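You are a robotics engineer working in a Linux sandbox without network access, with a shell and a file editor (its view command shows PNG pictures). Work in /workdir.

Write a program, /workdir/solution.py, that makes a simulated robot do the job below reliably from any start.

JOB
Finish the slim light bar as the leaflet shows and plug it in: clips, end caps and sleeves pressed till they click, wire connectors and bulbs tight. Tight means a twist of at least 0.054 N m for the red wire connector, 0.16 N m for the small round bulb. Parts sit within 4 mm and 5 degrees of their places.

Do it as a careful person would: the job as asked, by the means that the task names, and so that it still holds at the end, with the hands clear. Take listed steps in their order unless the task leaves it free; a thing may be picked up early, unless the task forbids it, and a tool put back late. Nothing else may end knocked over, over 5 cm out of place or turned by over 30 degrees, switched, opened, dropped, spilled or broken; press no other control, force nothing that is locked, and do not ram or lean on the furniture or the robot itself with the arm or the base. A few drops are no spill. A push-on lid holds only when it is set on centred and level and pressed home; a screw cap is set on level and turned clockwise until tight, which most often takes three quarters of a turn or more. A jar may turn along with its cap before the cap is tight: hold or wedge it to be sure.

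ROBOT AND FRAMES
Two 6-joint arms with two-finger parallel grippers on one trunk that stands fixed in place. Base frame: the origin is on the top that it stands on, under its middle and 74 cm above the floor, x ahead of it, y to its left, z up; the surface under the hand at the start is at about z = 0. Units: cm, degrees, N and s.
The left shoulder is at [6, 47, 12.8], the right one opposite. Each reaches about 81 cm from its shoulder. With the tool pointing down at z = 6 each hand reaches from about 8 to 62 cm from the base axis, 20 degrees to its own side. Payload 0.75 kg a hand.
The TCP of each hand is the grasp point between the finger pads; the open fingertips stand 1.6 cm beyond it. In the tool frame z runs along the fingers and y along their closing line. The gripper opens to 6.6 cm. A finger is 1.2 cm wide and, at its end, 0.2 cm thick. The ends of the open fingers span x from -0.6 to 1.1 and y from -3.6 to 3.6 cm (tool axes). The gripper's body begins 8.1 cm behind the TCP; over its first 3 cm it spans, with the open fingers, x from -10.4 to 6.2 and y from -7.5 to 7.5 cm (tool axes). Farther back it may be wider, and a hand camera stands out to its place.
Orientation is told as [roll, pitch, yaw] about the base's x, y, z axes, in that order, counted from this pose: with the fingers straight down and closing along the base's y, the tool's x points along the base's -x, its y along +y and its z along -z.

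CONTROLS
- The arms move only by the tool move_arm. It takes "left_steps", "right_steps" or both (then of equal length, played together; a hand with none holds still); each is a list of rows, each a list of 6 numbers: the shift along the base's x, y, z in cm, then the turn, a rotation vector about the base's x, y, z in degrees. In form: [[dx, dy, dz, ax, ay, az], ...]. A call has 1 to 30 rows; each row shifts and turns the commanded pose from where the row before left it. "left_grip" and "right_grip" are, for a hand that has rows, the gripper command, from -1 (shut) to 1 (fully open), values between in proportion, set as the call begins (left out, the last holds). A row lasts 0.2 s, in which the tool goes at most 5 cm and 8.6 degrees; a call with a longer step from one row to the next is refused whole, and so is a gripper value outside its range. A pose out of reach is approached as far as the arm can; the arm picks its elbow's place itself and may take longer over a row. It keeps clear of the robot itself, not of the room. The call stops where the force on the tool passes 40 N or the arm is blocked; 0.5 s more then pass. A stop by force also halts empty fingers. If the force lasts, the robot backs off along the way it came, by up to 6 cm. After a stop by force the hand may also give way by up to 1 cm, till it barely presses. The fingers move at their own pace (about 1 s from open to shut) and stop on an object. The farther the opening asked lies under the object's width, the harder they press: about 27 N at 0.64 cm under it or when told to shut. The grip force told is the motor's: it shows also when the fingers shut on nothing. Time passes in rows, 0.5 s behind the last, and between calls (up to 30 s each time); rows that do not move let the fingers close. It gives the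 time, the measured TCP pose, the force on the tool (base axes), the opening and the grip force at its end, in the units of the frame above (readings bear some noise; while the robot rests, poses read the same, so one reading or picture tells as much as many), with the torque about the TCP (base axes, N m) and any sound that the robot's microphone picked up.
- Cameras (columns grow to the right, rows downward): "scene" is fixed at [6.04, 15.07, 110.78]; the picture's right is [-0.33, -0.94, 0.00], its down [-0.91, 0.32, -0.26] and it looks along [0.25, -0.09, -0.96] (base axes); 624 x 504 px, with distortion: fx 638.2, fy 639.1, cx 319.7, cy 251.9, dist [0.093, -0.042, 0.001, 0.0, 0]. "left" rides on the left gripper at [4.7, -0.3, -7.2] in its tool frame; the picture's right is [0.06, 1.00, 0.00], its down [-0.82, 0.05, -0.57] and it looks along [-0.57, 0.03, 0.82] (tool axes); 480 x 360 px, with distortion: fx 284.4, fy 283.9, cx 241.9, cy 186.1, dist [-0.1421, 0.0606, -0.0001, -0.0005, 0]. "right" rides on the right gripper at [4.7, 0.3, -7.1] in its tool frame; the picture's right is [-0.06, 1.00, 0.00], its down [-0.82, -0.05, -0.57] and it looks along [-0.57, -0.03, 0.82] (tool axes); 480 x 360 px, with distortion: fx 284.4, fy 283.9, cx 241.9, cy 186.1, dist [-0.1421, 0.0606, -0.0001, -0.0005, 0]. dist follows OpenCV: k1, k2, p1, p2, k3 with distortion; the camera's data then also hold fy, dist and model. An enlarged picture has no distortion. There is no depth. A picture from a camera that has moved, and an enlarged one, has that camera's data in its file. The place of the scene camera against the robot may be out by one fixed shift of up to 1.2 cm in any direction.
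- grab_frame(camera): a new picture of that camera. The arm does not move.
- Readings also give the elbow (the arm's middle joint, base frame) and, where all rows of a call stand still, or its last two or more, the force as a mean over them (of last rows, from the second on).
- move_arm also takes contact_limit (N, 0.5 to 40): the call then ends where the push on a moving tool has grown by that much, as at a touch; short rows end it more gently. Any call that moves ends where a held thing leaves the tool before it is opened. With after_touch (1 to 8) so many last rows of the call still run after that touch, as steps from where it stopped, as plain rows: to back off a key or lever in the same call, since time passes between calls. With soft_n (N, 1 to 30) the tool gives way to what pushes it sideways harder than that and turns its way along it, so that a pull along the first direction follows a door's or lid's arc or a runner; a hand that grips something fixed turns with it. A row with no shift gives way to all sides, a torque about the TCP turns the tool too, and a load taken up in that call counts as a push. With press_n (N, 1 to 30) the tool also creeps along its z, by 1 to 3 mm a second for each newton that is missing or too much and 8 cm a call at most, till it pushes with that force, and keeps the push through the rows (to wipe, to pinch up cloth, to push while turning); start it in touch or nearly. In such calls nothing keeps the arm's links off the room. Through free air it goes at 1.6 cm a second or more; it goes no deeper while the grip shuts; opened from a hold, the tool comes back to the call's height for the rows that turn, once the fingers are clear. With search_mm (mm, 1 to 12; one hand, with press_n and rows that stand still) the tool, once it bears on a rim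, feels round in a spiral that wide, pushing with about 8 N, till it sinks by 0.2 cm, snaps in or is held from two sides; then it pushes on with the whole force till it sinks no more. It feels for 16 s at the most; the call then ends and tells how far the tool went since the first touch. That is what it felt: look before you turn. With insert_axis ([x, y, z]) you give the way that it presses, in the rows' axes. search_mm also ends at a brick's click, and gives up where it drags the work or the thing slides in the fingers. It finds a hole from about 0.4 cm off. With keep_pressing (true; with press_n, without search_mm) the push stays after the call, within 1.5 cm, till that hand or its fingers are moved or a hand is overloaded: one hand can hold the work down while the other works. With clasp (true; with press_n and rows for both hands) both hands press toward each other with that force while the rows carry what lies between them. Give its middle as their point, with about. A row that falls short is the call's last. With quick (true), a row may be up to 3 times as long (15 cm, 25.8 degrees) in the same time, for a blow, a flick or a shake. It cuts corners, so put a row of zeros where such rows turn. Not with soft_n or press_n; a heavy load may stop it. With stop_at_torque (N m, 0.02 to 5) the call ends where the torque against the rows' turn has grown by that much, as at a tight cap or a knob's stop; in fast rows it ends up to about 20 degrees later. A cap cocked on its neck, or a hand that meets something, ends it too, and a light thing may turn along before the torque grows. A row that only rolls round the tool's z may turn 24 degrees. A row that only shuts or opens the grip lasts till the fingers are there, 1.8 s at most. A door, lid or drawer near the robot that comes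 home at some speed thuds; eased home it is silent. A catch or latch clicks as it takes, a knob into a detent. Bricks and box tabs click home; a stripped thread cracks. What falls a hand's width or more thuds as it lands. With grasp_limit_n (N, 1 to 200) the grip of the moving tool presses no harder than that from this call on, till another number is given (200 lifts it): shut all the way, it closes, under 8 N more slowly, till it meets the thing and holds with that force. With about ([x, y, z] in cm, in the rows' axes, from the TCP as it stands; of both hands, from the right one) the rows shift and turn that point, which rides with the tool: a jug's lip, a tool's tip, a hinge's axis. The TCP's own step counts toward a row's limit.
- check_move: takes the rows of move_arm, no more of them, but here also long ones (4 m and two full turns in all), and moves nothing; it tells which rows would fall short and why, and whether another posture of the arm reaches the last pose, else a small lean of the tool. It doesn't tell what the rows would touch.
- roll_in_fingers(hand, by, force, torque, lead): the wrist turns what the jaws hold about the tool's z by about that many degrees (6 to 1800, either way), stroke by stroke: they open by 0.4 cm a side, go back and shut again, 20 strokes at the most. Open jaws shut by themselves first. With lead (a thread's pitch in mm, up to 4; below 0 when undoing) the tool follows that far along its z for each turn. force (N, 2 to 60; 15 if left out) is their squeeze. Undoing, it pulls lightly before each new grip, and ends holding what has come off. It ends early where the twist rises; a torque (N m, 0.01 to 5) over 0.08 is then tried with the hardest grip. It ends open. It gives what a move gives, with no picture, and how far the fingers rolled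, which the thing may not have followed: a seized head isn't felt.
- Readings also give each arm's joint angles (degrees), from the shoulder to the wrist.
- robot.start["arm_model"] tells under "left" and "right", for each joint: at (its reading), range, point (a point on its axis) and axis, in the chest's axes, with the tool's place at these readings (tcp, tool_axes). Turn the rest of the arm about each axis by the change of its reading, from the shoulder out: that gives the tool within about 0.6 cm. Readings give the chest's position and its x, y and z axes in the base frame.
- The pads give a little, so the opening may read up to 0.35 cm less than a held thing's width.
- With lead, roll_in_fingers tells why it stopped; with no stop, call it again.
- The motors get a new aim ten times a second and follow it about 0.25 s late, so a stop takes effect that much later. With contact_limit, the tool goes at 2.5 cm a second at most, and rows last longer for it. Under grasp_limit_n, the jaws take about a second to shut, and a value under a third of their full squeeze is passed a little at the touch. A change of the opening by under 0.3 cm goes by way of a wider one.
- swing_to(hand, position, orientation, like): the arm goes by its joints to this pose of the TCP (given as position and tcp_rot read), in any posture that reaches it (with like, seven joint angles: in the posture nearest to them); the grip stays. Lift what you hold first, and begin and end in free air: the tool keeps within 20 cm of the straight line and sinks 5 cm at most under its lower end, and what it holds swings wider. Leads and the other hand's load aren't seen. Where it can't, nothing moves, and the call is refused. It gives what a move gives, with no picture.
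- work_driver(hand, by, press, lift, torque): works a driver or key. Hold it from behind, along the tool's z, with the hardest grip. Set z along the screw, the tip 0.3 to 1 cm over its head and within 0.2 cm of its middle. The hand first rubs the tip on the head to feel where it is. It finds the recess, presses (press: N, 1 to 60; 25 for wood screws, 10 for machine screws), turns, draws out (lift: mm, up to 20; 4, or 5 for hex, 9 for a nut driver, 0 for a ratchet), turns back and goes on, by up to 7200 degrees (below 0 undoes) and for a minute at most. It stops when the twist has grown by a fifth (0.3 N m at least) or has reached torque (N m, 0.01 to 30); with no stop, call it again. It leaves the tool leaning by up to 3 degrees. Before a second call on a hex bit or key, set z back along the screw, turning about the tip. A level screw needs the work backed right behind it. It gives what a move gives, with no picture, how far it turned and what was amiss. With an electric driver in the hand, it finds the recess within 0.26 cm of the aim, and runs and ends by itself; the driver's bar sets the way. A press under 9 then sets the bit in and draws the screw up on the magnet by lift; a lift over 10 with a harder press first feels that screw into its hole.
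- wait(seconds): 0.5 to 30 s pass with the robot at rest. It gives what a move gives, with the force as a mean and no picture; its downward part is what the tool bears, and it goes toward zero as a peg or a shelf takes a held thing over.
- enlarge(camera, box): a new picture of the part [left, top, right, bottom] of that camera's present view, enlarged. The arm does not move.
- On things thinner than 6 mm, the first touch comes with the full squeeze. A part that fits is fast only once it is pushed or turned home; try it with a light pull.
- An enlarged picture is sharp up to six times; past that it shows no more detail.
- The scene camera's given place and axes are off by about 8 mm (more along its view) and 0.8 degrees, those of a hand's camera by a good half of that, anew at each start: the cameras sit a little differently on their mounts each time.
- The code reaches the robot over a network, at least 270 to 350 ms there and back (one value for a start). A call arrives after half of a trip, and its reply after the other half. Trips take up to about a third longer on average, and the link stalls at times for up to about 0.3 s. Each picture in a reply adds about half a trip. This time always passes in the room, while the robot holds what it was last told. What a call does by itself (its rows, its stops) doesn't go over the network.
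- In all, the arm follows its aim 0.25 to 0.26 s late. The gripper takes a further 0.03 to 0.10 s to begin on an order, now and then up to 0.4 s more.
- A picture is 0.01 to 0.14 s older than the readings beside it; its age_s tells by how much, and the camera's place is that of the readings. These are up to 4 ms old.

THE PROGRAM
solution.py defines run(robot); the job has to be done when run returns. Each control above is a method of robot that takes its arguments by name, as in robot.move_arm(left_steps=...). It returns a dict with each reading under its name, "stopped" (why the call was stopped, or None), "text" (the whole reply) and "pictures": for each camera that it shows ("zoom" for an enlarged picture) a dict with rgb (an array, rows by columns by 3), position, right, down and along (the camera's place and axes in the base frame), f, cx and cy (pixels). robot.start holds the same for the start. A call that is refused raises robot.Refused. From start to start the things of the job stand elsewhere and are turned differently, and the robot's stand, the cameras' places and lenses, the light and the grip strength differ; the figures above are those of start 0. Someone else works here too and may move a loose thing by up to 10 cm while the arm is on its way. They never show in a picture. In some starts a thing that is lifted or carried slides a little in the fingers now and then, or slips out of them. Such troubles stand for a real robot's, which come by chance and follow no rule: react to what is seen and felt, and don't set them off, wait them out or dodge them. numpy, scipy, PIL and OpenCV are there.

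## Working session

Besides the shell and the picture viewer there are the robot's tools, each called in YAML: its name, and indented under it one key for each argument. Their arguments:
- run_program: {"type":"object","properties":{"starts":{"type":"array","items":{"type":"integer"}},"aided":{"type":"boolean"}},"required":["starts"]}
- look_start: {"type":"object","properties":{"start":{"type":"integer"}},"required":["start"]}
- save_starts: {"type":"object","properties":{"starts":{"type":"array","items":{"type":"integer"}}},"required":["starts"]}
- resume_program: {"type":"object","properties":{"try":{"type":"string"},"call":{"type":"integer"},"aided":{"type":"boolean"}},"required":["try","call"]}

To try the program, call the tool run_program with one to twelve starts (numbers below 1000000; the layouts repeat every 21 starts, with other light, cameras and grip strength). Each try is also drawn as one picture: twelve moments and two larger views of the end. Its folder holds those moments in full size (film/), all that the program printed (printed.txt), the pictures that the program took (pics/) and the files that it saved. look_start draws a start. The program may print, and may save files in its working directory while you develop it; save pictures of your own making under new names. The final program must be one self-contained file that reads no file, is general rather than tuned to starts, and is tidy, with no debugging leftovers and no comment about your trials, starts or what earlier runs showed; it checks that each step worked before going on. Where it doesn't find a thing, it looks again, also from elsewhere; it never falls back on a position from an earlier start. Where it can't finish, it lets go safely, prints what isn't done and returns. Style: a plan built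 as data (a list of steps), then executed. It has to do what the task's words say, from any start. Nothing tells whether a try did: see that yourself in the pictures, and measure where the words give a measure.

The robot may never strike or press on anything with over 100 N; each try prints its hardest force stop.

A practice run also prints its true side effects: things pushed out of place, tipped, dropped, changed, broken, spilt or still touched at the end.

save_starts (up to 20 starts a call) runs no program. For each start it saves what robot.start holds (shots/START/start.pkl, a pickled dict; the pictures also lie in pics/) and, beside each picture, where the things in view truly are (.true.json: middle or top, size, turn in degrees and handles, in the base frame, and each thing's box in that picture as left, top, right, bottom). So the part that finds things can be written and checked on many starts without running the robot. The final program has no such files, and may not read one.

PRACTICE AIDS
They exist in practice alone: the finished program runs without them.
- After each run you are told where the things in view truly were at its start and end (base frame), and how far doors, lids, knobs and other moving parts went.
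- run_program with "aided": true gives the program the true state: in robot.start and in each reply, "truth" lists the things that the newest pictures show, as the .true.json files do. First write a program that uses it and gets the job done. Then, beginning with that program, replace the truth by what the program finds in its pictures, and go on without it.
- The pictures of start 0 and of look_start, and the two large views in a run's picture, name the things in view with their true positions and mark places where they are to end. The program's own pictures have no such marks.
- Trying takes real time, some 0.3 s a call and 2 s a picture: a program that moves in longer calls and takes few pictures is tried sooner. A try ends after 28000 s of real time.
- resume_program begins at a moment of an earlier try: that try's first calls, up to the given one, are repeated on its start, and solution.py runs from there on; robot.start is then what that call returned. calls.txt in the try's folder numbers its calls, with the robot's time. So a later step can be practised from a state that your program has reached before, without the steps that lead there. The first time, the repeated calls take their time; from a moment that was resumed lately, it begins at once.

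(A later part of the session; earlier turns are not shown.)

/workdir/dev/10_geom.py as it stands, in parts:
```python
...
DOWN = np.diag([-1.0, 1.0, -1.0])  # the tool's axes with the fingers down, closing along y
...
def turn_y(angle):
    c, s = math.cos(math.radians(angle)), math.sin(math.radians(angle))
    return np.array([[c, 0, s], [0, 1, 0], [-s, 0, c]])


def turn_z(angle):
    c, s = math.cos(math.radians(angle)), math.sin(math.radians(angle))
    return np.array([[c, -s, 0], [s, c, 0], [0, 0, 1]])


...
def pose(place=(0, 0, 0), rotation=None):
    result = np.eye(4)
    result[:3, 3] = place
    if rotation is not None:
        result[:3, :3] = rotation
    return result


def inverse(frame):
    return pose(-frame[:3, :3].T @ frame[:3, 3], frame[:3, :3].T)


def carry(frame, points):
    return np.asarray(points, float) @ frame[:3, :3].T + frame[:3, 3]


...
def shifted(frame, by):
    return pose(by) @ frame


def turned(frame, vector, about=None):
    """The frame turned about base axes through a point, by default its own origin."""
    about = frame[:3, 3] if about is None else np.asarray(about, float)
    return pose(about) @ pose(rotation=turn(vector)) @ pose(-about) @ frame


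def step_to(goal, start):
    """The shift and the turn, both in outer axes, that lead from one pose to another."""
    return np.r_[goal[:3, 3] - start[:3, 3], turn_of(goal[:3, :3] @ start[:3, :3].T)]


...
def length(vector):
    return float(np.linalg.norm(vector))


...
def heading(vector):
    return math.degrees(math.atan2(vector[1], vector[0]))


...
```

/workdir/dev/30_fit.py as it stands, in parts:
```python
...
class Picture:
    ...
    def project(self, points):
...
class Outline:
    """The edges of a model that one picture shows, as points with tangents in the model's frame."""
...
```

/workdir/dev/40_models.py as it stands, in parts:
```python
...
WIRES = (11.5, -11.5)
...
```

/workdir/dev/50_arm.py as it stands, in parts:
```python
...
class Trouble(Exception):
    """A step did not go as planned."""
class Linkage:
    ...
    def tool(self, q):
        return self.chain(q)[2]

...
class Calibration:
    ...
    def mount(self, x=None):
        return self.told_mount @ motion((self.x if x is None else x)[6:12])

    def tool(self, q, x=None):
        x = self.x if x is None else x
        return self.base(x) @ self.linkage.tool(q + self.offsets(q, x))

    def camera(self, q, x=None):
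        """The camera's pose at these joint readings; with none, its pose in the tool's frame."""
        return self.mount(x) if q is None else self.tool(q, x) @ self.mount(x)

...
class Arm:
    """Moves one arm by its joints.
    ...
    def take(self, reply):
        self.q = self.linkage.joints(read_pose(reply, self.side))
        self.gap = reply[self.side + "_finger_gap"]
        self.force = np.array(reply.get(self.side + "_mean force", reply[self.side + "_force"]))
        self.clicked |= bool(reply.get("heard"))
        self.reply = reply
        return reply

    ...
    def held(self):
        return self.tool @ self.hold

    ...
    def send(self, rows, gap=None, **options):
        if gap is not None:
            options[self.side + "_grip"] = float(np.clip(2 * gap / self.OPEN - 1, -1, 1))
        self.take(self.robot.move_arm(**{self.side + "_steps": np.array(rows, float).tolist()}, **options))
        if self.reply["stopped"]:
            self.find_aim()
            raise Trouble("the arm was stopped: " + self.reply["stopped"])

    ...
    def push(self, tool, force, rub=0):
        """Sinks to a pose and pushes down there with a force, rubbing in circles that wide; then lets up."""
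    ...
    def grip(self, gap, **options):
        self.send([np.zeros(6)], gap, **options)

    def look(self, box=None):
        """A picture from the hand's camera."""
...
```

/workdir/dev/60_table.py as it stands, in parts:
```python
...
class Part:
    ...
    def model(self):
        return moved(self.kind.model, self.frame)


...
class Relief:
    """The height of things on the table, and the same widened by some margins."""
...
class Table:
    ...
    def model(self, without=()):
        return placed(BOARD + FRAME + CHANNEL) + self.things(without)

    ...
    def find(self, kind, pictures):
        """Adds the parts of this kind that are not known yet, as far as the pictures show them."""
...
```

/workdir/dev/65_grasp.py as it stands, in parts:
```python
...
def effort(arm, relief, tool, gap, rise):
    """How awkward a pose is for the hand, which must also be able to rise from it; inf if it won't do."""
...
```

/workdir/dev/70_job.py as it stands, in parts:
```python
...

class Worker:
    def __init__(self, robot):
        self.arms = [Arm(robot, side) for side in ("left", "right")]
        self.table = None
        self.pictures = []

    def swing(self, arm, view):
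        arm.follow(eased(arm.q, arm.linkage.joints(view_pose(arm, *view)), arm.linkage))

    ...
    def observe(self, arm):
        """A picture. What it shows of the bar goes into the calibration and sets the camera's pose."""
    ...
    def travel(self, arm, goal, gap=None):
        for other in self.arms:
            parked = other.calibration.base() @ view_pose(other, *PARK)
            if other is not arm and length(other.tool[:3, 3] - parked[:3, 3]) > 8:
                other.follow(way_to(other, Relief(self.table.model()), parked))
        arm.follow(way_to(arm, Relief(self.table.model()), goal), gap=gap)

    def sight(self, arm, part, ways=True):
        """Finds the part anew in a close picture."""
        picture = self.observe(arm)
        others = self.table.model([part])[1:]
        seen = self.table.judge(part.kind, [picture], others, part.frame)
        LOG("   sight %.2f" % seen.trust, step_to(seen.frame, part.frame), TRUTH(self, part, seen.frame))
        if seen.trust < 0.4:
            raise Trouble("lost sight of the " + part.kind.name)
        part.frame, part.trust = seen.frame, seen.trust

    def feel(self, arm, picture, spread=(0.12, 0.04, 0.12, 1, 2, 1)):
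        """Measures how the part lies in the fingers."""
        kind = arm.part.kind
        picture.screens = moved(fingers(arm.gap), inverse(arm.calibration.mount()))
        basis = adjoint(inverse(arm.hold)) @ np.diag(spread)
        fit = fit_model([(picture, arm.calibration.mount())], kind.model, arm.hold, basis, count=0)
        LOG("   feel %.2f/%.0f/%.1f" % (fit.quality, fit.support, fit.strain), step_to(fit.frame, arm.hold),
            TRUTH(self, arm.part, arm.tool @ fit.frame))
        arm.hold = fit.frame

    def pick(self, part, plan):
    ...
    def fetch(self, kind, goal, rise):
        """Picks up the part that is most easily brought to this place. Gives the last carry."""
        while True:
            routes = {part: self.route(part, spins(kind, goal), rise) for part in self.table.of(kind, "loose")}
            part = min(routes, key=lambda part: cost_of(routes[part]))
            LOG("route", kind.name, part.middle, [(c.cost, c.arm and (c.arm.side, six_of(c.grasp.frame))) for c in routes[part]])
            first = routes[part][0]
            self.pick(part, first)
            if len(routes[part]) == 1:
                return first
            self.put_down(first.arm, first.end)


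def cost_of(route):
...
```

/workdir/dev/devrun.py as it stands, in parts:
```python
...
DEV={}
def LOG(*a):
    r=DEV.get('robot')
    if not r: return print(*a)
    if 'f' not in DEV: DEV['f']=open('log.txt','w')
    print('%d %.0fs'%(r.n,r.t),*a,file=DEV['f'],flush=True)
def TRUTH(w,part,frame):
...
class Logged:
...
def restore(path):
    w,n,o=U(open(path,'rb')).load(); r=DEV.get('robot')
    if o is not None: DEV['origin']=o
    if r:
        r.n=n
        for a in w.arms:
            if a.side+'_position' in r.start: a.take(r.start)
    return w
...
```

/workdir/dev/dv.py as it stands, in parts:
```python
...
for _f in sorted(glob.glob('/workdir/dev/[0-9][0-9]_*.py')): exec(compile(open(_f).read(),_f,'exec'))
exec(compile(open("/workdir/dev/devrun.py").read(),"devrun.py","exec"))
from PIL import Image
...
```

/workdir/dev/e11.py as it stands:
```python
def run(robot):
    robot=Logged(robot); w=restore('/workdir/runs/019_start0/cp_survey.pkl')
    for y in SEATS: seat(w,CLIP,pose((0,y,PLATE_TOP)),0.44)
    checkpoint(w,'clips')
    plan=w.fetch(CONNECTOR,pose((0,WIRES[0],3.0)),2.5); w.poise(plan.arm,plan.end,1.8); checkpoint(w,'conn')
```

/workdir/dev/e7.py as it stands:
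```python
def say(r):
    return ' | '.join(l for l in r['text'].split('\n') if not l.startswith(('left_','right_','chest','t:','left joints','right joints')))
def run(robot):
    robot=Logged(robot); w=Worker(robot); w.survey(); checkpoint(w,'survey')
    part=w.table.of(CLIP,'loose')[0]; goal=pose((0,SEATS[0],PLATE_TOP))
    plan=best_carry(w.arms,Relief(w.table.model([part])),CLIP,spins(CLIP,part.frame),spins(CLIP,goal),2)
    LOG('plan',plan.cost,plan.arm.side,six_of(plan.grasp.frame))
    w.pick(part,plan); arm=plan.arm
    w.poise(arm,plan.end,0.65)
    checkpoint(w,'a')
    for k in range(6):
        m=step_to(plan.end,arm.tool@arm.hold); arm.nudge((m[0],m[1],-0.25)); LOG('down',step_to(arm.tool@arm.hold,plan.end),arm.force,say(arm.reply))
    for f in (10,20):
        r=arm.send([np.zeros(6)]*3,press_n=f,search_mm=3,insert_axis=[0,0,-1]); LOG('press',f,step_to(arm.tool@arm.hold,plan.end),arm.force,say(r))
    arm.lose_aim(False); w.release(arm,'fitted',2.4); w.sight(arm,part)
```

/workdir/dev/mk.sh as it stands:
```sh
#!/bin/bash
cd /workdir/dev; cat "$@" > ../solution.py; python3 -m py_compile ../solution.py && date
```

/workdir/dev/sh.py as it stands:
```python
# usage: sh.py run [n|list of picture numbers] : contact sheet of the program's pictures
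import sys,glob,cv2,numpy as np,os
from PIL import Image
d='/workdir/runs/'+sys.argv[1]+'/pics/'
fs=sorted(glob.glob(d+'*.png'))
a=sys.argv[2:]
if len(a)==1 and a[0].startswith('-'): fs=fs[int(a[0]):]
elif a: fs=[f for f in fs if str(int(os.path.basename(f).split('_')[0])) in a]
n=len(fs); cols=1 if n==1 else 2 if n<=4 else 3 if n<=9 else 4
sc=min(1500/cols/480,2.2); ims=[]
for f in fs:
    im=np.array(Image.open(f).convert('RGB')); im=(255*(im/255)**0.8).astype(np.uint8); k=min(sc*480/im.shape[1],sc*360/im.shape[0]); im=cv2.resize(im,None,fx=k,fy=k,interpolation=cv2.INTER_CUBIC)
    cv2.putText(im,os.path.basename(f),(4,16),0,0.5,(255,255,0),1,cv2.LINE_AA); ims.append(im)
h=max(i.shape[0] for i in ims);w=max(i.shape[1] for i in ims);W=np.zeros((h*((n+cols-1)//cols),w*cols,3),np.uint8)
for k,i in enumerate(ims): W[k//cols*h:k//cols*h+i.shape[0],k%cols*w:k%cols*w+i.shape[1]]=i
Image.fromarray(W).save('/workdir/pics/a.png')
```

View /workdir/pics/a.png

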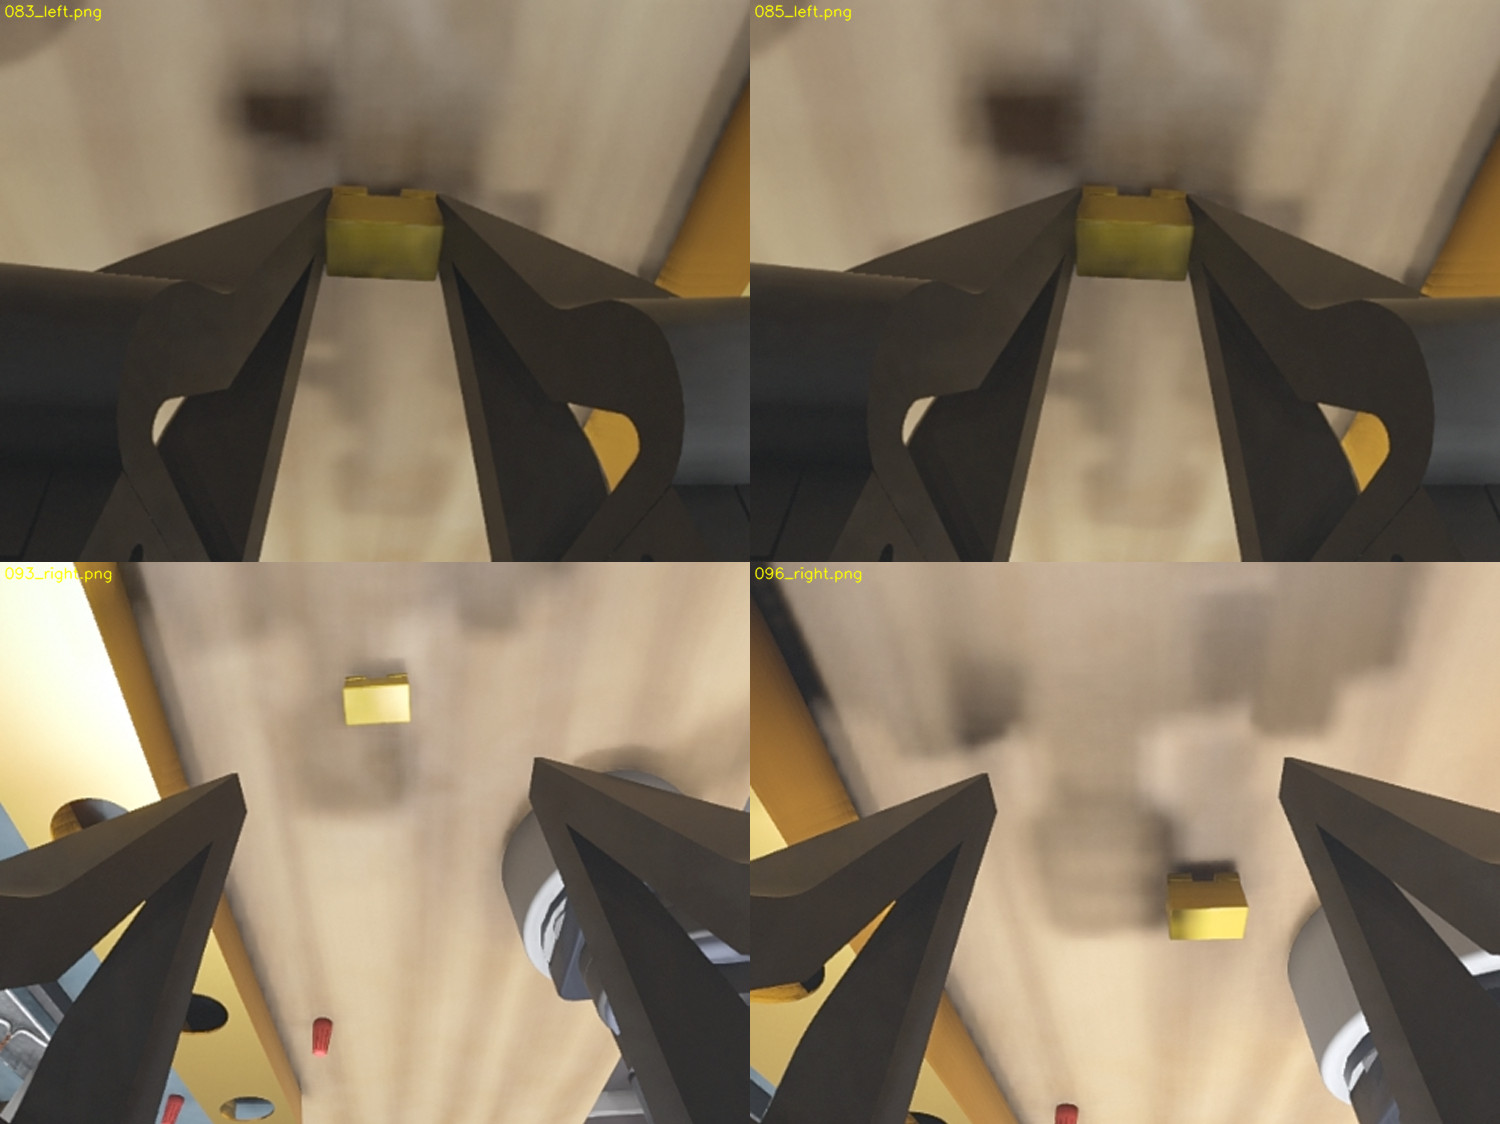

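```bash
cd /workdir/dev; python3 - <<'EOF'
s=open('devrun.py').read()
s+='''def SHOW(tag,pic,model,T):
    r=DEV.get('robot')
    if not r: return
    k=3; im=(255*(pic.rgb/255)**0.75).astype(np.uint8); im=cv2.resize(im,None,fx=k,fy=k,interpolation=cv2.INTER_CUBIC)
    o=Outline(pic,model,T,spacing=3); px=pic.project(carry(T,o.points))
    for u,v in px: cv2.circle(im,(int(((u+.5)*k-.5)*16),int(((v+.5)*k-.5)*16)),14,(0,255,0),-1,cv2.LINE_AA,4)
    if len(px):
        c=(px.min(0)+px.max(0))/2*k; h=max((px.max(0)-px.min(0)).max()*k/2+50,150); a=np.maximum(c-(h*1.33,h),0).astype(int); b=(c+(h*1.33,h)).astype(int); im=im[a[1]:b[1],a[0]:b[0]]
    os.makedirs('ov',exist_ok=True); cv2.imwrite('ov/%03d_%s.jpg'%(r.n,tag),im[...,::-1],[1,92])
'''
open('devrun.py','w').write(s)
s=open('sh.py').read()
s=s.replace("d='/workdir/runs/'+sys.argv[1]+'/pics/'\nfs=sorted(glob.glob(d+'*.png'))","d='/workdir/runs/'+sys.argv[1]+('/' if '/' in sys.argv[1] else '/pics/')\nfs=sorted(glob.glob(d+'*.png')+glob.glob(d+'*.jpg'),key=lambda f:int(os.path.basename(f).split('_')[0]))")
open('sh.py','w').write(s)
s=open('70_job.py').read()
s=s.replace('''        if seen.trust < 0.4:
            raise Trouble("lost sight of the " + part.kind.name)
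''','''        SHOW("sight", picture, part.kind.model, inverse(picture.camera) @ seen.frame)
        if seen.trust < 0.4:
            raise Lost(part)
''')
s=s.replace('''        arm.hold = fit.frame
''','''        SHOW("feel", picture, kind.model, inverse(arm.calibration.mount()) @ fit.frame)
        arm.hold = fit.frame
''')
s=s.replace('''class Worker:''','''class Lost(Trouble):
    """A part is not where it was thought to be."""

    def __init__(self, part):
        super().__init__("lost the " + part.kind.name)
        self.part = part


class Worker:''')
s=s.replace('''    def feel(self''','''    def look_around(self, place):
        """Pictures of a place from a few sides."""
        relief, pictures = Relief(self.table.model()), []
        views = [(arm, pose(place, turn_z(yaw) @ turn_y(lean) @ DOWN) @ pose((3.6, 0, -18)))
                 for arm in self.arms for yaw in range(0, 360, 30) for lean in (-30, -15, 0, 15, 30)]
        costs = [effort(arm, relief, shifted(tool, -3 * Z), Arm.OPEN, 4) for arm, tool in views]
        arm = views[np.argmin(costs)][0]
        for index in np.argsort(costs):
            eye = (views[index][1] @ arm.calibration.mount())[:3, 3]
            if (views[index][0] is arm and costs[index] < 20 and len(pictures) < 3
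                    and all(length(eye - picture.camera[:3, 3]) > 8 for picture in pictures)):
                self.travel(arm, views[index][1], Arm.OPEN)
                pictures.append(self.observe(arm))
        return pictures

    def seek(self, part):
        """Looks for a lost part around where it was."""
        self.table.parts.remove(part)
        self.table.find(part.kind, self.look_around(part.middle * (1, 1, 0)))
        LOG("seek", [(p.middle, round(p.trust, 2)) for p in self.table.last])

    def feel(self''')
s=s.replace('''            self.pick(part, first)
''','''            try:
                self.pick(part, first)
            except Lost:
                self.seek(part)
                continue
''')
open('70_job.py','w').write(s)
EOF
./mk.sh [0-9]*.py devrun.py e11.py
```

```text
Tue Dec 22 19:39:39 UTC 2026
```

resume_program:
  try: "019_start0"
  call: 27
  aided: true

```text
start 0: the program ran to its end; ended at 292 s after 101 calls; force stops 0; side effects: vb nut1 is still touched; picture: runs/021_start0/film.png
truly, at the start (base frame, cm): brass cover middle [22.2, 0.8, 2.2], turned 91.0 degrees; yellow cord clip middle [18.5, 34.2, 1.0], turned 158.0 degrees; red wire connector middle [15.9, 13.4, 1.2], turned -175.0 degrees; black end cap middle [42.7, 33.4, 2.7], turned 101.0 degrees; yellow cord clip middle [30.3, 26.0, 1.9], turned -90.0 degrees; red wire connector middle [29.8, 23.0, 2.1], turned 94.0 degrees; brass sleeve middle [48.2, -7.4, 2.0], turned -109.0 degrees; small round bulb middle [43.3, 40.5, 4.0], turned -109.0 degrees; brass sleeve middle [45.8, -15.2, 2.0], turned -90.0 degrees; small round bulb middle [48.0, 23.2, 4.9], turned -160.0 degrees; brass sleeve middle [45.8, -23.5, 2.0], turned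 -90.0 degrees; small round bulb middle [46.7, 14.3, 4.9], turned 106.0 degrees; brass sleeve middle [45.8, -31.8, 2.0], turned -90.0 degrees; small round bulb middle [49.2, 5.2, 4.9], turned -11.0 degrees; light bar plug middle [23.6, -32.9, 1.7], turned 180.0 degrees; light bar kit board middle [36.3, -3.5, 1.2], turned -90.0 degrees
truly, at the end (base frame, cm): brass cover middle [22.2, 0.8, 2.2], turned 91.0 degrees; yellow cord clip middle [35.8, -1.5, 3.3], turned 89.0 degrees; red wire connector middle [15.9, 13.4, 1.2], turned -175.0 degrees; black end cap middle [42.7, 33.4, 2.7], turned 101.0 degrees; yellow cord clip middle [35.8, -22.7, 3.3], turned -90.0 degrees; red wire connector middle [35.7, 10.0, 6.0], turned 51.0 degrees; black end cap middle [50.4, -37.6, 2.7], turned 65.0 degrees; brass sleeve middle [48.2, -7.4, 2.0], turned -109.0 degrees; small round bulb middle [43.3, 40.5, 4.0], turned -109.0 degrees; brass sleeve middle [45.8, -15.2, 2.0], turned -90.0 degrees; small round bulb middle [48.0, 23.2, 4.9], turned -160.0 degrees; brass sleeve middle [45.8, -23.5, 2.0], turned -90.0 degrees; small round bulb middle [46.7, 14.3, 4.9], turned 106.0 degrees; brass sleeve middle [45.8, -31.8, 2.0], turned -90.0 degrees; small round bulb middle [49.2, 5.2, 4.9], turned -11.0 degrees; light bar plug middle [23.6, -32.9, 1.7], turned 180.0 degrees
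checkpoint clips call 113 t 257.2
checkpoint conn call 128 t 290.9
```

```bash
cd /workdir/runs/021_start0; grep -v "follow\|   bar" log.txt | cut -c1-200 | tail -n +6; ls ov
```

```text
41 101s    feel 0.79/51/0.3 [-0.02  0.01  0.01 -0.04 -0.36 -0.13] true-est [-0.03  0.07  0.07] yaw 90.0/-179.7 tilt 1.0/0.5
43 104s    feel 0.75/48/0.3 [-0.   -0.   -0.01  0.02 -0.4   0.04] true-est [ 0.   -0.02  0.15] yaw 90.0/179.9 tilt 1.0/0.4
44 108s       >> move_arm {'heard': 'snap'}
44 108s push 4 [ 0.03 -0.05 -0.08 -0.04 -0.01  0.23] [-1.4  2.5 -2.6] True true-est [-0.03  0.05  0.1 ] yaw 89.0/-179.8 tilt 2.0/0.0
45 108s    feel 0.68/44/0.3 [ 0.    0.01  0.   -0.12  0.29  0.21] true-est [-0.03  0.05  0.11] yaw 89.0/-180.0 tilt 1.0/0.3
45 108s end [ 0.04 -0.05 -0.09  0.22 -0.12  0.03]
48 112s route clip [-5.48 27.5   1.96] [(np.float64(0.9217892098062219), ('left', array([   0.  ,    0.  ,    2.3 ,  127.28, -127.28,   -0.  ]))), (np.float64(1.1394341776009678), ('right', array([   
50 119s    sight 0.76 [-0.03  0.01 -0.   -0.07  0.04  2.32] true-est [ 0.01 -0.01  0.03] yaw -90.0/-179.4 tilt 0.0/0.1
52 122s    sight 0.68 [-0.02  0.02 -0.   -0.11  0.03 -0.14] true-est [ 0.03 -0.04  0.03] yaw -90.0/-179.5 tilt 0.0/0.1
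55 130s    gripped 2.28 26.5 [-0.1   0.06 -0.03  0.17  0.19 -0.01]
58 137s    feel 0.76/52/1.1 [-0.11  0.    0.07 -0.34 -1.48  0.15] true-est [0.02 0.18 0.13] yaw -90.0/179.7 tilt 1.0/1.8
60 140s    feel 0.78/53/0.4 [-0.01  0.01  0.03 -0.29  0.29 -0.01] true-est [-0.05  0.05  0.14] yaw -89.0/-179.8 tilt 1.0/0.4
62 143s    feel 0.78/53/0.3 [-0.02  0.01  0.02 -0.19 -0.17 -0.06] true-est [-0.02  0.05  0.1 ] yaw -90.0/179.9 tilt 1.0/0.3
63 146s    put down [ 0.01  0.   -0.12  0.13  0.03  0.04]
65 149s route clip [-24.98  -7.41   0.92] [(np.float64(1.1399742858022135), ('right', array([   0.  ,    0.  ,    2.6 ,  127.28, -127.28,   -0.  ])))]
68 162s    sight 0.76 [ 0.13 -0.19 -0.01 -0.09 -0.01  0.78] true-est [-0.15  0.3   0.19] yaw -90.0/0.8 tilt 0.0/0.0
70 165s    sight -0.01 [ 0.74  0.33  0.   -0.    0.    3.76] true-est [-2.99  4.98  0.18] yaw -92.0/4.6 tilt 0.0/0.0
76 178s seek [(array([-27.12,  -2.24,   1.03]), np.float64(0.78))]
76 178s route clip [-27.12  -2.24   1.03] [(np.float64(3.028132553702215), ('right', array([   0.16,    0.  ,    2.29,   -0.  , -170.  ,   -0.  ]))), (np.float64(1.1395769878454896), ('right', array([
79 189s    sight 0.73 [ 0.14 -0.01 -0.01  0.01 -0.01 -0.55] true-est [-0.13 -0.05  0.07] yaw -92.0/-1.3 tilt 0.0/0.1
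81 193s    sight 0.77 [-0.13 -0.01 -0.04 -0.04  0.13 -0.54] true-est [ 0.   -0.04  0.11] yaw -92.0/-1.8 tilt 0.0/0.2
84 199s    gripped 1.3 27.1 [ 0.02  0.07  0.03  0.13  0.13 -0.08]
87 208s    feel 0.76/60/0.7 [-0.08  0.    0.03 -0.03  0.07  0.02] true-est [-0.04 -0.03  0.12] yaw -90.0/-0.3 tilt 1.0/0.2
89 210s    feel 0.75/57/0.5 [-0.02  0.    0.04 -0.18  0.24 -0.17] true-est [-0.    0.04  0.19] yaw -90.0/0.2 tilt 1.0/0.1
91 213s    feel 0.77/59/0.3 [ 0.01  0.01  0.01 -0.21  0.5  -0.01] true-est [0.03 0.04 0.19] yaw -90.0/-0.0 tilt 1.0/0.4
92 216s    put down [ 0.05 -0.02 -0.04 -0.05 -0.02 -0.02]
94 220s route clip [-24.94  -7.43   1.  ] [(np.float64(1.1397663049311255), ('right', array([   0.  ,    0.  ,    2.6 ,  127.28, -127.28,   -0.  ])))]
96 225s    sight 0.77 [ 0.07 -0.01 -0.01 -0.03 -0.02  0.18] true-est [-0.02 -0.06  0.1 ] yaw -90.0/0.2 tilt 0.0/0.1
98 229s    sight 0.79 [-0.03  0.01 -0.04  0.15 -0.06  0.37] true-est [ 0.01 -0.07  0.14] yaw -90.0/0.5 tilt 0.0/0.1
101 236s    gripped 2.29 27.0 [-0.06  0.03  0.02  0.1  -0.    0.18]
104 243s    feel 0.78/51/0.7 [-0.02  0.01  0.   -0.16 -1.13  0.15] true-est [ 0.   -0.03  0.11] yaw -90.0/-0.3 tilt 1.0/1.2
106 246s    feel 0.79/52/0.2 [-0.01 -0.    0.    0.01 -0.43  0.02] true-est [0.05 0.01 0.06] yaw -90.0/0.1 tilt 1.0/0.4
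108 249s    feel 0.82/51/0.5 [ 0.01 -0.01 -0.03  0.   -0.45  0.18] true-est [0.02 0.01 0.12] yaw -90.0/-0.1 tilt 2.0/0.4
109 253s       >> move_arm {'heard': 'snap'}
109 253s push 4 [ 0.01  0.04 -0.05  0.19  0.11 -0.17] [-2.8 -2.  -5.5] True true-est [-0.02 -0.03  0.07] yaw -90.0/-0.2 tilt 2.0/0.2
110 253s    feel 0.81/54/0.4 [ 0.02 -0.   -0.03 -0.02 -0.02  0.15] true-est [-0.02 -0.02  0.04] yaw -90.0/-0.3 tilt 2.0/0.2
110 253s end [ 0.01  0.03 -0.02  0.21  0.11 -0.31]
113 257s route connector [-5.98 24.48  2.01] [(np.float64(0.1689968354107641), ('left', array([  0. ,   0. ,   1.8,   0. , 180. ,   0. ])))]
116 267s    sight 0.63 [-0.04  0.04 -0.   -0.01 -0.    0.  ] true-est [ 0.02 -0.01 -0.02] yaw 94.0/-15.0 tilt 0.0/0.0
118 271s    sight 0.65 [ 0.01 -0.04  0.    0.08 -0.02 -0.  ] true-est [ 0.02  0.03 -0.02] yaw 94.0/-15.0 tilt 0.0/0.1
121 278s    gripped 1.22 26.9 [ 0.08 -0.16  0.06  0.2  -0.23 -0.05]
124 285s    feel 0.62/27/0.4 [ 0.   -0.01 -0.03  0.24  0.18 -0.  ] true-est [-0.   -0.07  0.04] yaw 51.0/-60.0 tilt 1.0/0.5
126 288s    feel 0.57/25/0.2 [ 0.   -0.01 -0.01  0.08 -0.16 -0.01] true-est [ 0.05 -0.09  0.01] yaw 51.0/-60.0 tilt 1.0/0.3
128 291s    feel 0.67/29/0.3 [-0.   -0.01  0.01  0.01 -0.16 -0.01] true-est [-0.02 -0.01 -0.02] yaw 51.0/-60.0 tilt 1.0/0.1
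030_sight.jpg
032_sight.jpg
039_feel.jpg
041_feel.jpg
043_feel.jpg
045_feel.jpg
050_sight.jpg
052_sight.jpg
058_feel.jpg
060_feel.jpg
062_feel.jpg
068_sight.jpg
070_sight.jpg
079_sight.jpg
081_sight.jpg
087_feel.jpg
089_feel.jpg
091_feel.jpg
096_sight.jpg
098_sight.jpg
104_feel.jpg
106_feel.jpg
108_feel.jpg
110_feel.jpg
116_sight.jpg
118_sight.jpg
124_feel.jpg
126_feel.jpg
128_feel.jpg
```

```bash
cd /workdir/dev; python3 sh.py 021_start0/ov 39 87 106 118 124 128; cp ../pics/a.png ../pics/b.png; python3 sh.py 021_start0 -4
```

```text
(no output)
```

View /workdir/pics/b.png

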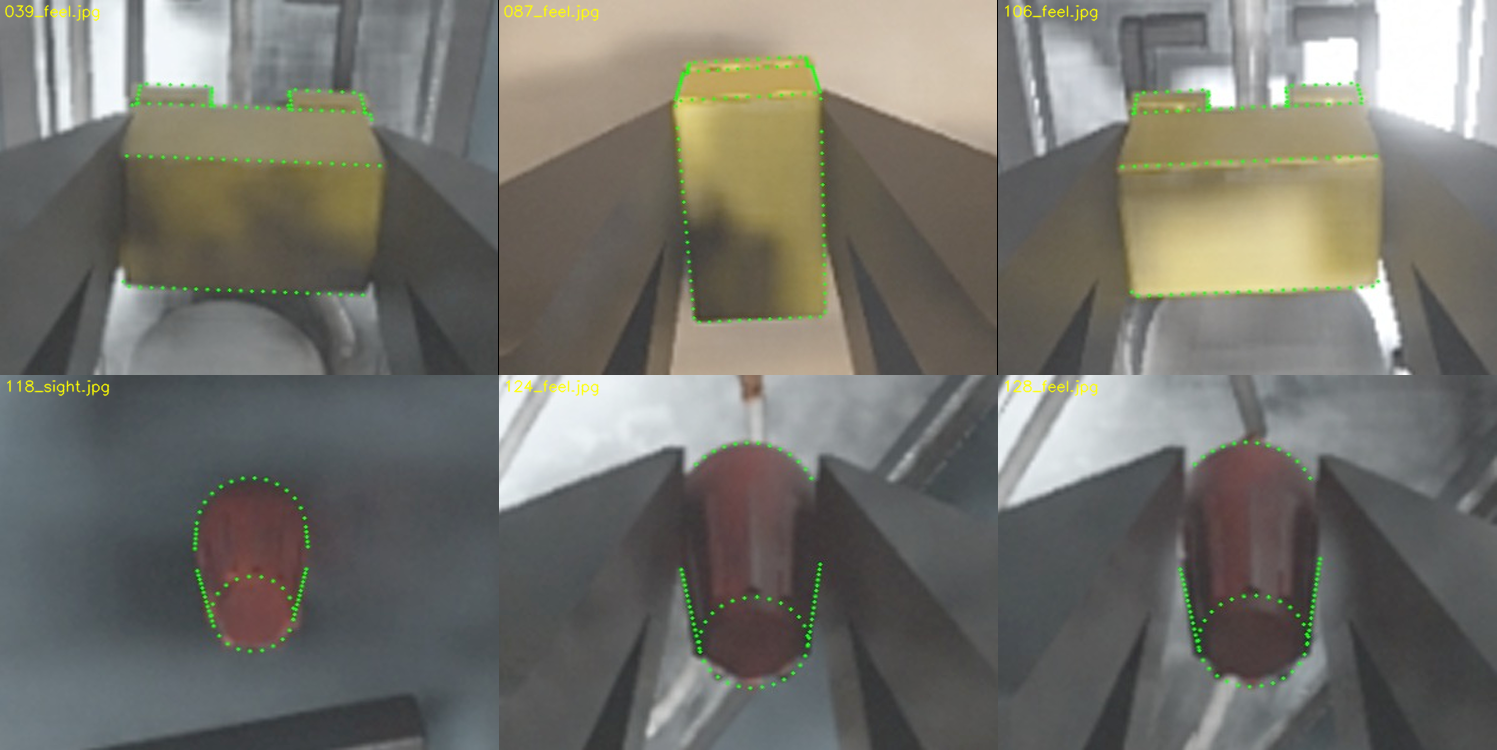

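View /workdir/pics/a.png

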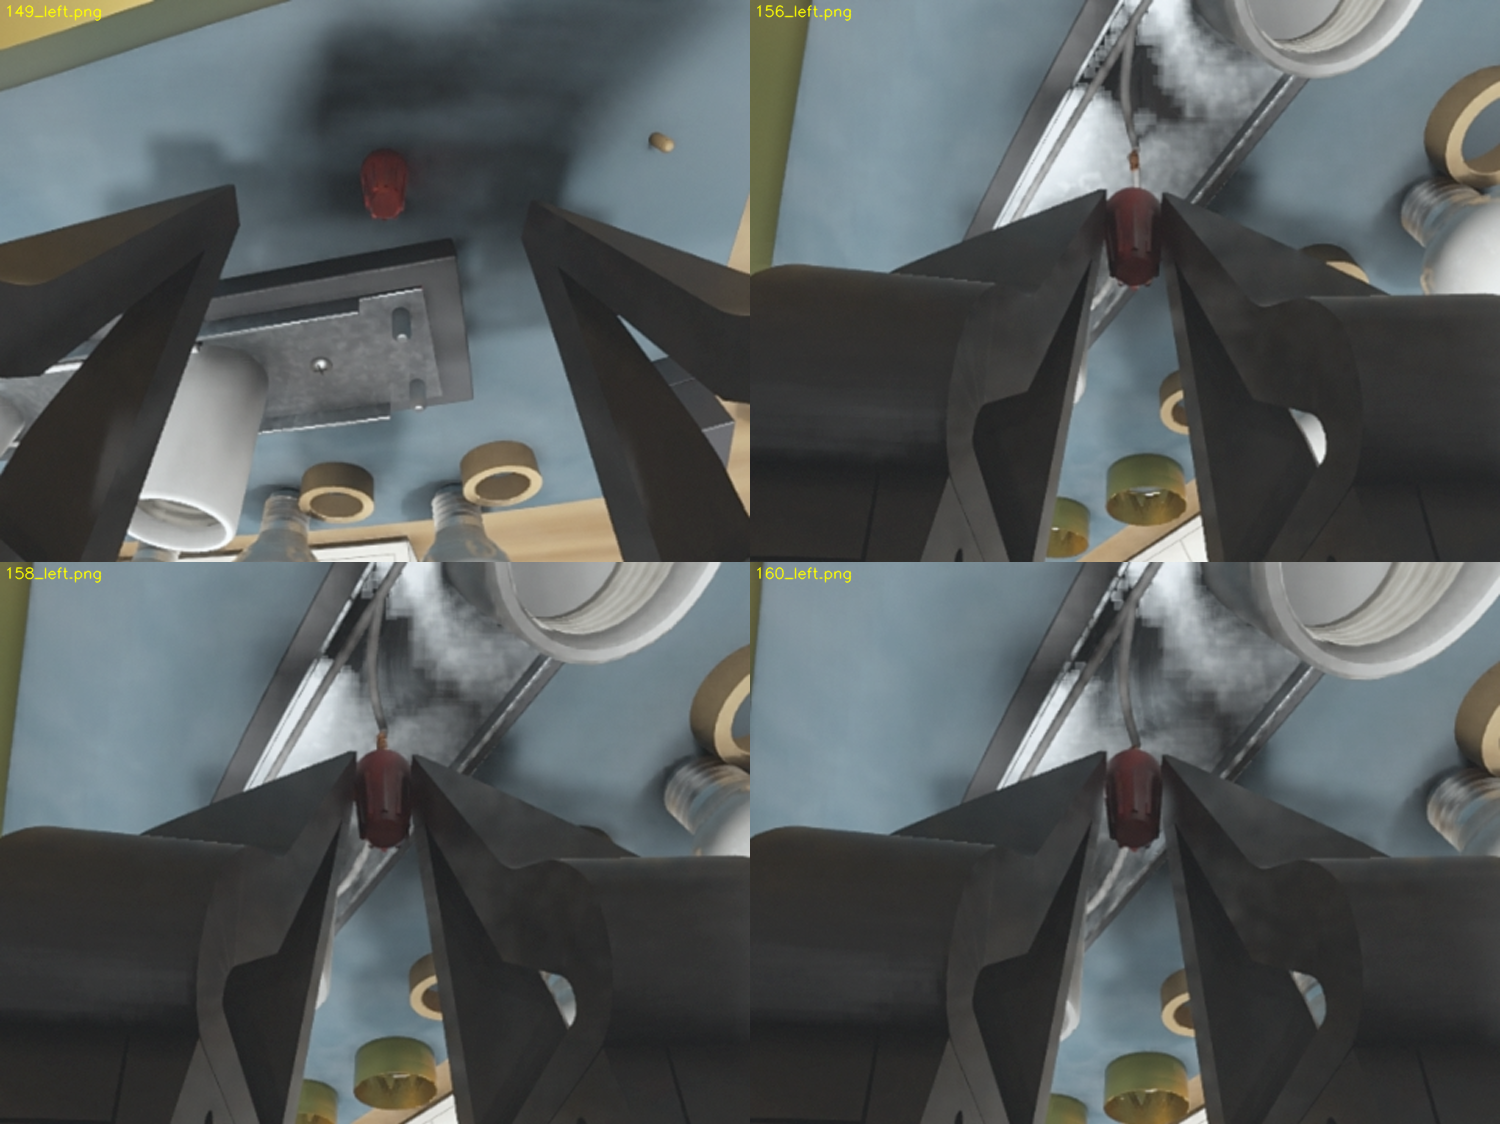

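```bash
cd /workdir/dev; cat > e12.py <<'EOF'
def run(robot):
    robot=Logged(robot); w=restore('/workdir/runs/021_start0/cp_conn.pkl'); arm=w.arms[0]
    goal=pose((0,WIRES[0],3.0),turn_z(heading(arm.held[:,0])))
    for f in (1,5):
        arm.push(goal@inverse(arm.hold),f); LOG('push',f,step_to(arm.held,goal),arm.force,TRUTH(w,arm.part,arm.held))
    w.feel(arm,w.observe(arm))
    for k in range(3):
        r=arm.take(robot.roll_in_fingers(hand='left',by=720,force=15,torque=0.07,lead=1.0)); LOG('roll',step_to(arm.held,goal),arm.force,arm.gap,say(r)); 
        w.observe(arm); LOG(TRUTH(w,arm.part,arm.held))
EOF
./mk.sh [0-9]*.py devrun.py e12.py
```

```text
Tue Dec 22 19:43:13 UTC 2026
```

resume_program:
  try: "021_start0"
  call: 128
  aided: true

```text
start 0: the program crashed; ended at 311 s after 4 calls; force stops 0; side effects: none; picture: runs/022_start0/film.png
truly, at the start (base frame, cm): brass cover middle [22.2, 0.8, 2.2], turned 91.0 degrees; yellow cord clip middle [18.5, 34.2, 1.0], turned 158.0 degrees; red wire connector middle [15.9, 13.4, 1.2], turned -175.0 degrees; black end cap middle [42.7, 33.4, 2.7], turned 101.0 degrees; yellow cord clip middle [30.3, 26.0, 1.9], turned -90.0 degrees; red wire connector middle [29.8, 23.0, 2.1], turned 94.0 degrees; brass sleeve middle [48.2, -7.4, 2.0], turned -109.0 degrees; small round bulb middle [43.3, 40.5, 4.0], turned -109.0 degrees; brass sleeve middle [45.8, -15.2, 2.0], turned -90.0 degrees; small round bulb middle [48.0, 23.2, 4.9], turned -160.0 degrees; brass sleeve middle [45.8, -23.5, 2.0], turned -90.0 degrees; small round bulb middle [46.7, 14.3, 4.9], turned 106.0 degrees; brass sleeve middle [45.8, -31.8, 2.0], turned -90.0 degrees; small round bulb middle [49.2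, 5.2, 4.9], turned -11.0 degrees; light bar plug middle [23.6, -32.9, 1.7], turned 180.0 degrees; light bar kit board middle [36.3, -3.5, 1.2], turned -90.0 degrees
truly, at the end (base frame, cm): brass cover middle [22.2, 0.8, 2.2], turned 91.0 degrees; red wire connector middle [15.9, 13.4, 1.2], turned -175.0 degrees; black end cap middle [42.7, 33.4, 2.7], turned 101.0 degrees; yellow cord clip middle [35.8, -22.7, 3.3], turned -90.0 degrees; red wire connector middle [35.8, 10.0, 4.6], turned 27.0 degrees; black end cap middle [50.4, -37.6, 2.7], turned 65.0 degrees; brass sleeve middle [48.2, -7.4, 2.0], turned -109.0 degrees; small round bulb middle [43.3, 40.5, 4.0], turned -109.0 degrees; brass sleeve middle [45.8, -15.2, 2.0], turned -90.0 degrees; small round bulb middle [48.0, 23.2, 4.9], turned -160.0 degrees; brass sleeve middle [45.8, -23.5, 2.0], turned -90.0 degrees; small round bulb middle [46.7, 14.3, 4.9], turned 106.0 degrees; brass sleeve middle [45.8, -31.8, 2.0], turned -90.0 degrees; small round bulb middle [49.2, 5.2, 4.9], turned -11.0 degrees; light bar plug middle [23.6, -32.9, 1.7], turned 180.0 degrees; light bar kit board middle [36.3, -3.5, 1.2], turned -90.0 degrees
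Traceback (most recent call last):
  File "solution.py", line 1502, in run
    r=arm.take(robot.roll_in_fingers(hand='left',by=720,force=15,torque=0.07,lead=1.0)); LOG('roll',step_to(arm.held,goal),arm.force,arm.gap,say(r));
                                                                                                                                             ^^^
NameError: name 'say' is not defined
```

```bash
cd /workdir/runs/022_start0; cat log.txt | cut -c1-700; cd /workdir/dev;  python3 sh.py 022_start0 -4
```

```text
129 295s push 1 [ 0.01 -0.02  0.4  -0.14 -0.17 -0.03] [ 3.5 -5.   9.8] true-est [-0.    0.01 -0.  ] yaw 52.0/-60.0 tilt 0.0/0.2
130 297s push 5 [ 0.02 -0.02  0.41 -0.14 -0.17 -0.13] [-2.   2.3  4.9] true-est [-0.01  0.01 -0.01] yaw 52.0/-60.1 tilt 0.0/0.2
131 297s    bar 0.67/194/0.8 [-0.01  0.02 -0.01 -0.06 -0.14 -0.08]
131 297s    feel 0.72/31/0.3 [ 0.01  0.   -0.01  0.07 -0.36  0.01] true-est [-0.01 -0.01 -0.02] yaw 52.0/-60.1 tilt 0.0/0.6
132 311s       >> roll_in_fingers {'stopped': 'the twist at the wrist rose to the torque asked for', 'fingers rolled': 26.0, 'strokes': 2}
```

```bash
cd /workdir/dev; head -2 e7.py >> devrun.py; cat > e12.py <<'EOF'
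def run(robot):
    robot=Logged(robot); w=restore('/workdir/runs/021_start0/cp_conn.pkl'); arm=w.arms[0]
    goal=pose((0,WIRES[0],3.4),turn_z(heading(arm.held[:,0])))
    for f in (2,):
        arm.push(goal@inverse(arm.hold),f); LOG('push',f,step_to(arm.held,goal),arm.force,TRUTH(w,arm.part,arm.held))
    for k in range(5):
        r=arm.take(robot.roll_in_fingers(hand='left',by=720,force=15,torque=0.07,lead=1.0)); LOG('roll',step_to(arm.held,goal),arm.force,r['left_ft_torque'],arm.gap,say(r)); 
        w.observe(arm); LOG(TRUTH(w,arm.part,arm.held))
EOF
./mk.sh [0-9]*.py devrun.py e12.py
```

```text
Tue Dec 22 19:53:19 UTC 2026
```

resume_program:
  try: "021_start0"
  call: 128
  aided: true

```text
start 0: the program ran to its end; ended at 412 s after 11 calls; force stops 0; side effects: vb nut1 is still touched; picture: runs/023_start0/film.png
truly, at the start (base frame, cm): brass cover middle [22.2, 0.8, 2.2], turned 91.0 degrees; yellow cord clip middle [18.5, 34.2, 1.0], turned 158.0 degrees; red wire connector middle [15.9, 13.4, 1.2], turned -175.0 degrees; black end cap middle [42.7, 33.4, 2.7], turned 101.0 degrees; yellow cord clip middle [30.3, 26.0, 1.9], turned -90.0 degrees; red wire connector middle [29.8, 23.0, 2.1], turned 94.0 degrees; brass sleeve middle [48.2, -7.4, 2.0], turned -109.0 degrees; small round bulb middle [43.3, 40.5, 4.0], turned -109.0 degrees; brass sleeve middle [45.8, -15.2, 2.0], turned -90.0 degrees; small round bulb middle [48.0, 23.2, 4.9], turned -160.0 degrees; brass sleeve middle [45.8, -23.5, 2.0], turned -90.0 degrees; small round bulb middle [46.7, 14.3, 4.9], turned 106.0 degrees; brass sleeve middle [45.8, -31.8, 2.0], turned -90.0 degrees; small round bulb middle [49.2, 5.2, 4.9], turned -11.0 degrees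; light bar plug middle [23.6, -32.9, 1.7], turned 180.0 degrees; light bar kit board middle [36.3, -3.5, 1.2], turned -90.0 degrees
truly, at the end (base frame, cm): brass cover middle [22.2, 0.8, 2.2], turned 91.0 degrees; yellow cord clip middle [35.8, -1.5, 3.3], turned 89.0 degrees; red wire connector middle [15.9, 13.4, 1.2], turned -175.0 degrees; black end cap middle [42.7, 33.4, 2.7], turned 101.0 degrees; yellow cord clip middle [35.8, -22.7, 3.3], turned -90.0 degrees; red wire connector middle [35.8, 10.0, 4.6], turned -26.0 degrees; black end cap middle [50.4, -37.6, 2.7], turned 65.0 degrees; brass sleeve middle [48.2, -7.4, 2.0], turned -109.0 degrees; small round bulb middle [43.3, 40.5, 4.0], turned -109.0 degrees; brass sleeve middle [45.8, -15.2, 2.0], turned -90.0 degrees; small round bulb middle [48.0, 23.2, 4.9], turned -160.0 degrees; brass sleeve middle [45.8, -23.5, 2.0], turned -90.0 degrees; small round bulb middle [46.7, 14.3, 4.9], turned 106.0 degrees; brass sleeve middle [45.8, -31.8, 2.0], turned -90.0 degrees; small round bulb middle [49.2, 5.2, 4.9], turned -11.0 degrees; light bar plug middle [23.6, -32.9, 1.7], turned 180.0 degrees
```

```bash
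cd /workdir/runs/023_start0; cat log.txt | cut -c1-700; cd /workdir/dev;  python3 sh.py 023_start0 -4
```

```text
129 295s push 2 [ 0.03 -0.03  0.01 -0.06 -0.12 -0.02] [ 0.8 -0.7  1. ] true-est [-0.02  0.03 -0.01] yaw 51.0/-60.0 tilt 1.0/0.1
130 308s       >> roll_in_fingers {'stopped': 'the twist at the wrist rose to the torque asked for', 'fingers rolled': 45.0, 'strokes': 2}
130 308s roll [ -0.04  -0.     0.04   0.63   0.65 -69.82] [-2.01  1.89 -0.08] [0.09, -0.02, -0.07] 2.13 fingers rolled: 45.0 | strokes: 2 | stopped: the twist at the wrist rose to the torque asked for
131 308s    bar 0.66/193/0.6 [-0.01 -0.01 -0.01 -0.07 -0.05 -0.1 ]
131 308s true-est [ 0.04  0.02 -0.03] yaw 6.0/-129.8 tilt 0.0/0.8
132 327s       >> roll_in_fingers {'stopped': 'the twist at the wrist rose to the torque asked for', 'fingers rolled': 21.0, 'strokes': 2}
132 327s roll [  -0.     -0.01    0.02    1.47    1.68 -140.21] [ 3.27 -4.67  1.68] [0.13, 0.03, 0.02] 2.25 fingers rolled: 21.0 | strokes: 2 | stopped: the twist at the wrist rose to the torque asked for
133 327s    bar 0.65/161/0.9 [ 0.01  0.03  0.06  0.08  0.01 -0.09]
133 327s true-est [ 0.02  0.04 -0.03] yaw -17.0/159.8 tilt 0.0/1.7
134 356s       >> roll_in_fingers {'stopped': 'the arm has no room for the strokes', 'fingers rolled': 3.0, 'strokes': 3}
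134 356s roll [  -0.02    0.1    -0.02    2.45    3.11 -168.09] [ 5.4 -0.1  2. ] [0.16, 0.27, 0.05] 1.25 fingers rolled: 3.0 | strokes: 3 | stopped: the arm has no room for the strokes
135 356s    bar 0.63/146/1.5 [ 0.05  0.01  0.11  0.02 -0.02  0.05]
135 356s true-est [ 0.05 -0.05  0.01] yaw -27.0/131.9 tilt 1.0/2.7
136 381s       >> roll_in_fingers {'stopped': 'the arm has no room for the strokes', 'fingers rolled': 3.0, 'strokes': 3}
136 381s roll [   0.03    0.06    0.01    3.77    3.87 -168.76] [0.3 4.1 0.8] [-0.15, -0.03, 0.03] 1.25 fingers rolled: 3.0 | strokes: 3 | stopped: the arm has no room for the strokes
137 381s    bar 0.62/148/1.7 [ 0.04  0.01  0.12 -0.02  0.02  0.07]
137 381s true-est [ 0.02 -0.   -0.01] yaw -26.0/131.2 tilt 0.0/3.7
138 411s       >> roll_in_fingers {'stopped': 'the arm has no room for the strokes', 'fingers rolled': 3.0, 'strokes': 3}
138 411s roll [   0.02    0.05    0.12    3.65    3.79 -168.66] [-2.6  5.4  0. ] [-0.31, -0.12, 0.04] 1.25 fingers rolled: 3.0 | strokes: 3 | stopped: the arm has no room for the strokes
139 411s    bar 0.62/145/1.3 [ 0.05  0.02  0.09  0.06 -0.03  0.09]
139 411s true-est [ 0.02  0.01 -0.12] yaw -26.0/131.3 tilt 0.0/3.6
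```

```bash
cd /workdir/dev; cat > e12.py <<'EOF'
def run(robot):
    robot=Logged(robot); w=restore('/workdir/runs/021_start0/cp_conn.pkl'); arm=w.arms[0]
    goal=pose((0,WIRES[0],3.4),turn_z(heading(arm.held[:,0])))
    arm.push(goal@inverse(arm.hold),2); LOG('push',step_to(arm.held,goal),arm.q,TRUTH(w,arm.part,arm.held))
    def roll(by):
        n=math.ceil(abs(by)/8); ax=arm.linkage.tool(arm.q)[:3,2]
        arm.send([np.r_[0,0,0,ax*by/n]]*n+[np.zeros(6)]*3); arm.aim=turned(arm.aim,ax*by)
        return np.array(arm.reply['left_ft_torque'])@ax
    for stroke in range(4):
        ts=[]
        while arm.q[5]<135:
            ts.append(roll(24))
            if len(ts)%3==0: arm.look(); LOG('  ',np.array(ts[-3:]),arm.q[5].round(),arm.gap,step_to(arm.held,goal)[:3],TRUTH(w,arm.part,arm.held))
        LOG(np.array(ts),say(arm.reply)); arm.look(); LOG(TRUTH(w,arm.part,arm.held))
        arm.grip(2.2); roll(-130); LOG('free',roll(-150),roll(10),roll(10)); arm.look(); LOG(TRUTH(w,arm.part,arm.held)); arm.grip(0,grasp_limit_n=10)
EOF
./mk.sh [0-9]*.py devrun.py e12.py
```

```text
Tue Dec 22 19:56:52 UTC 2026
```

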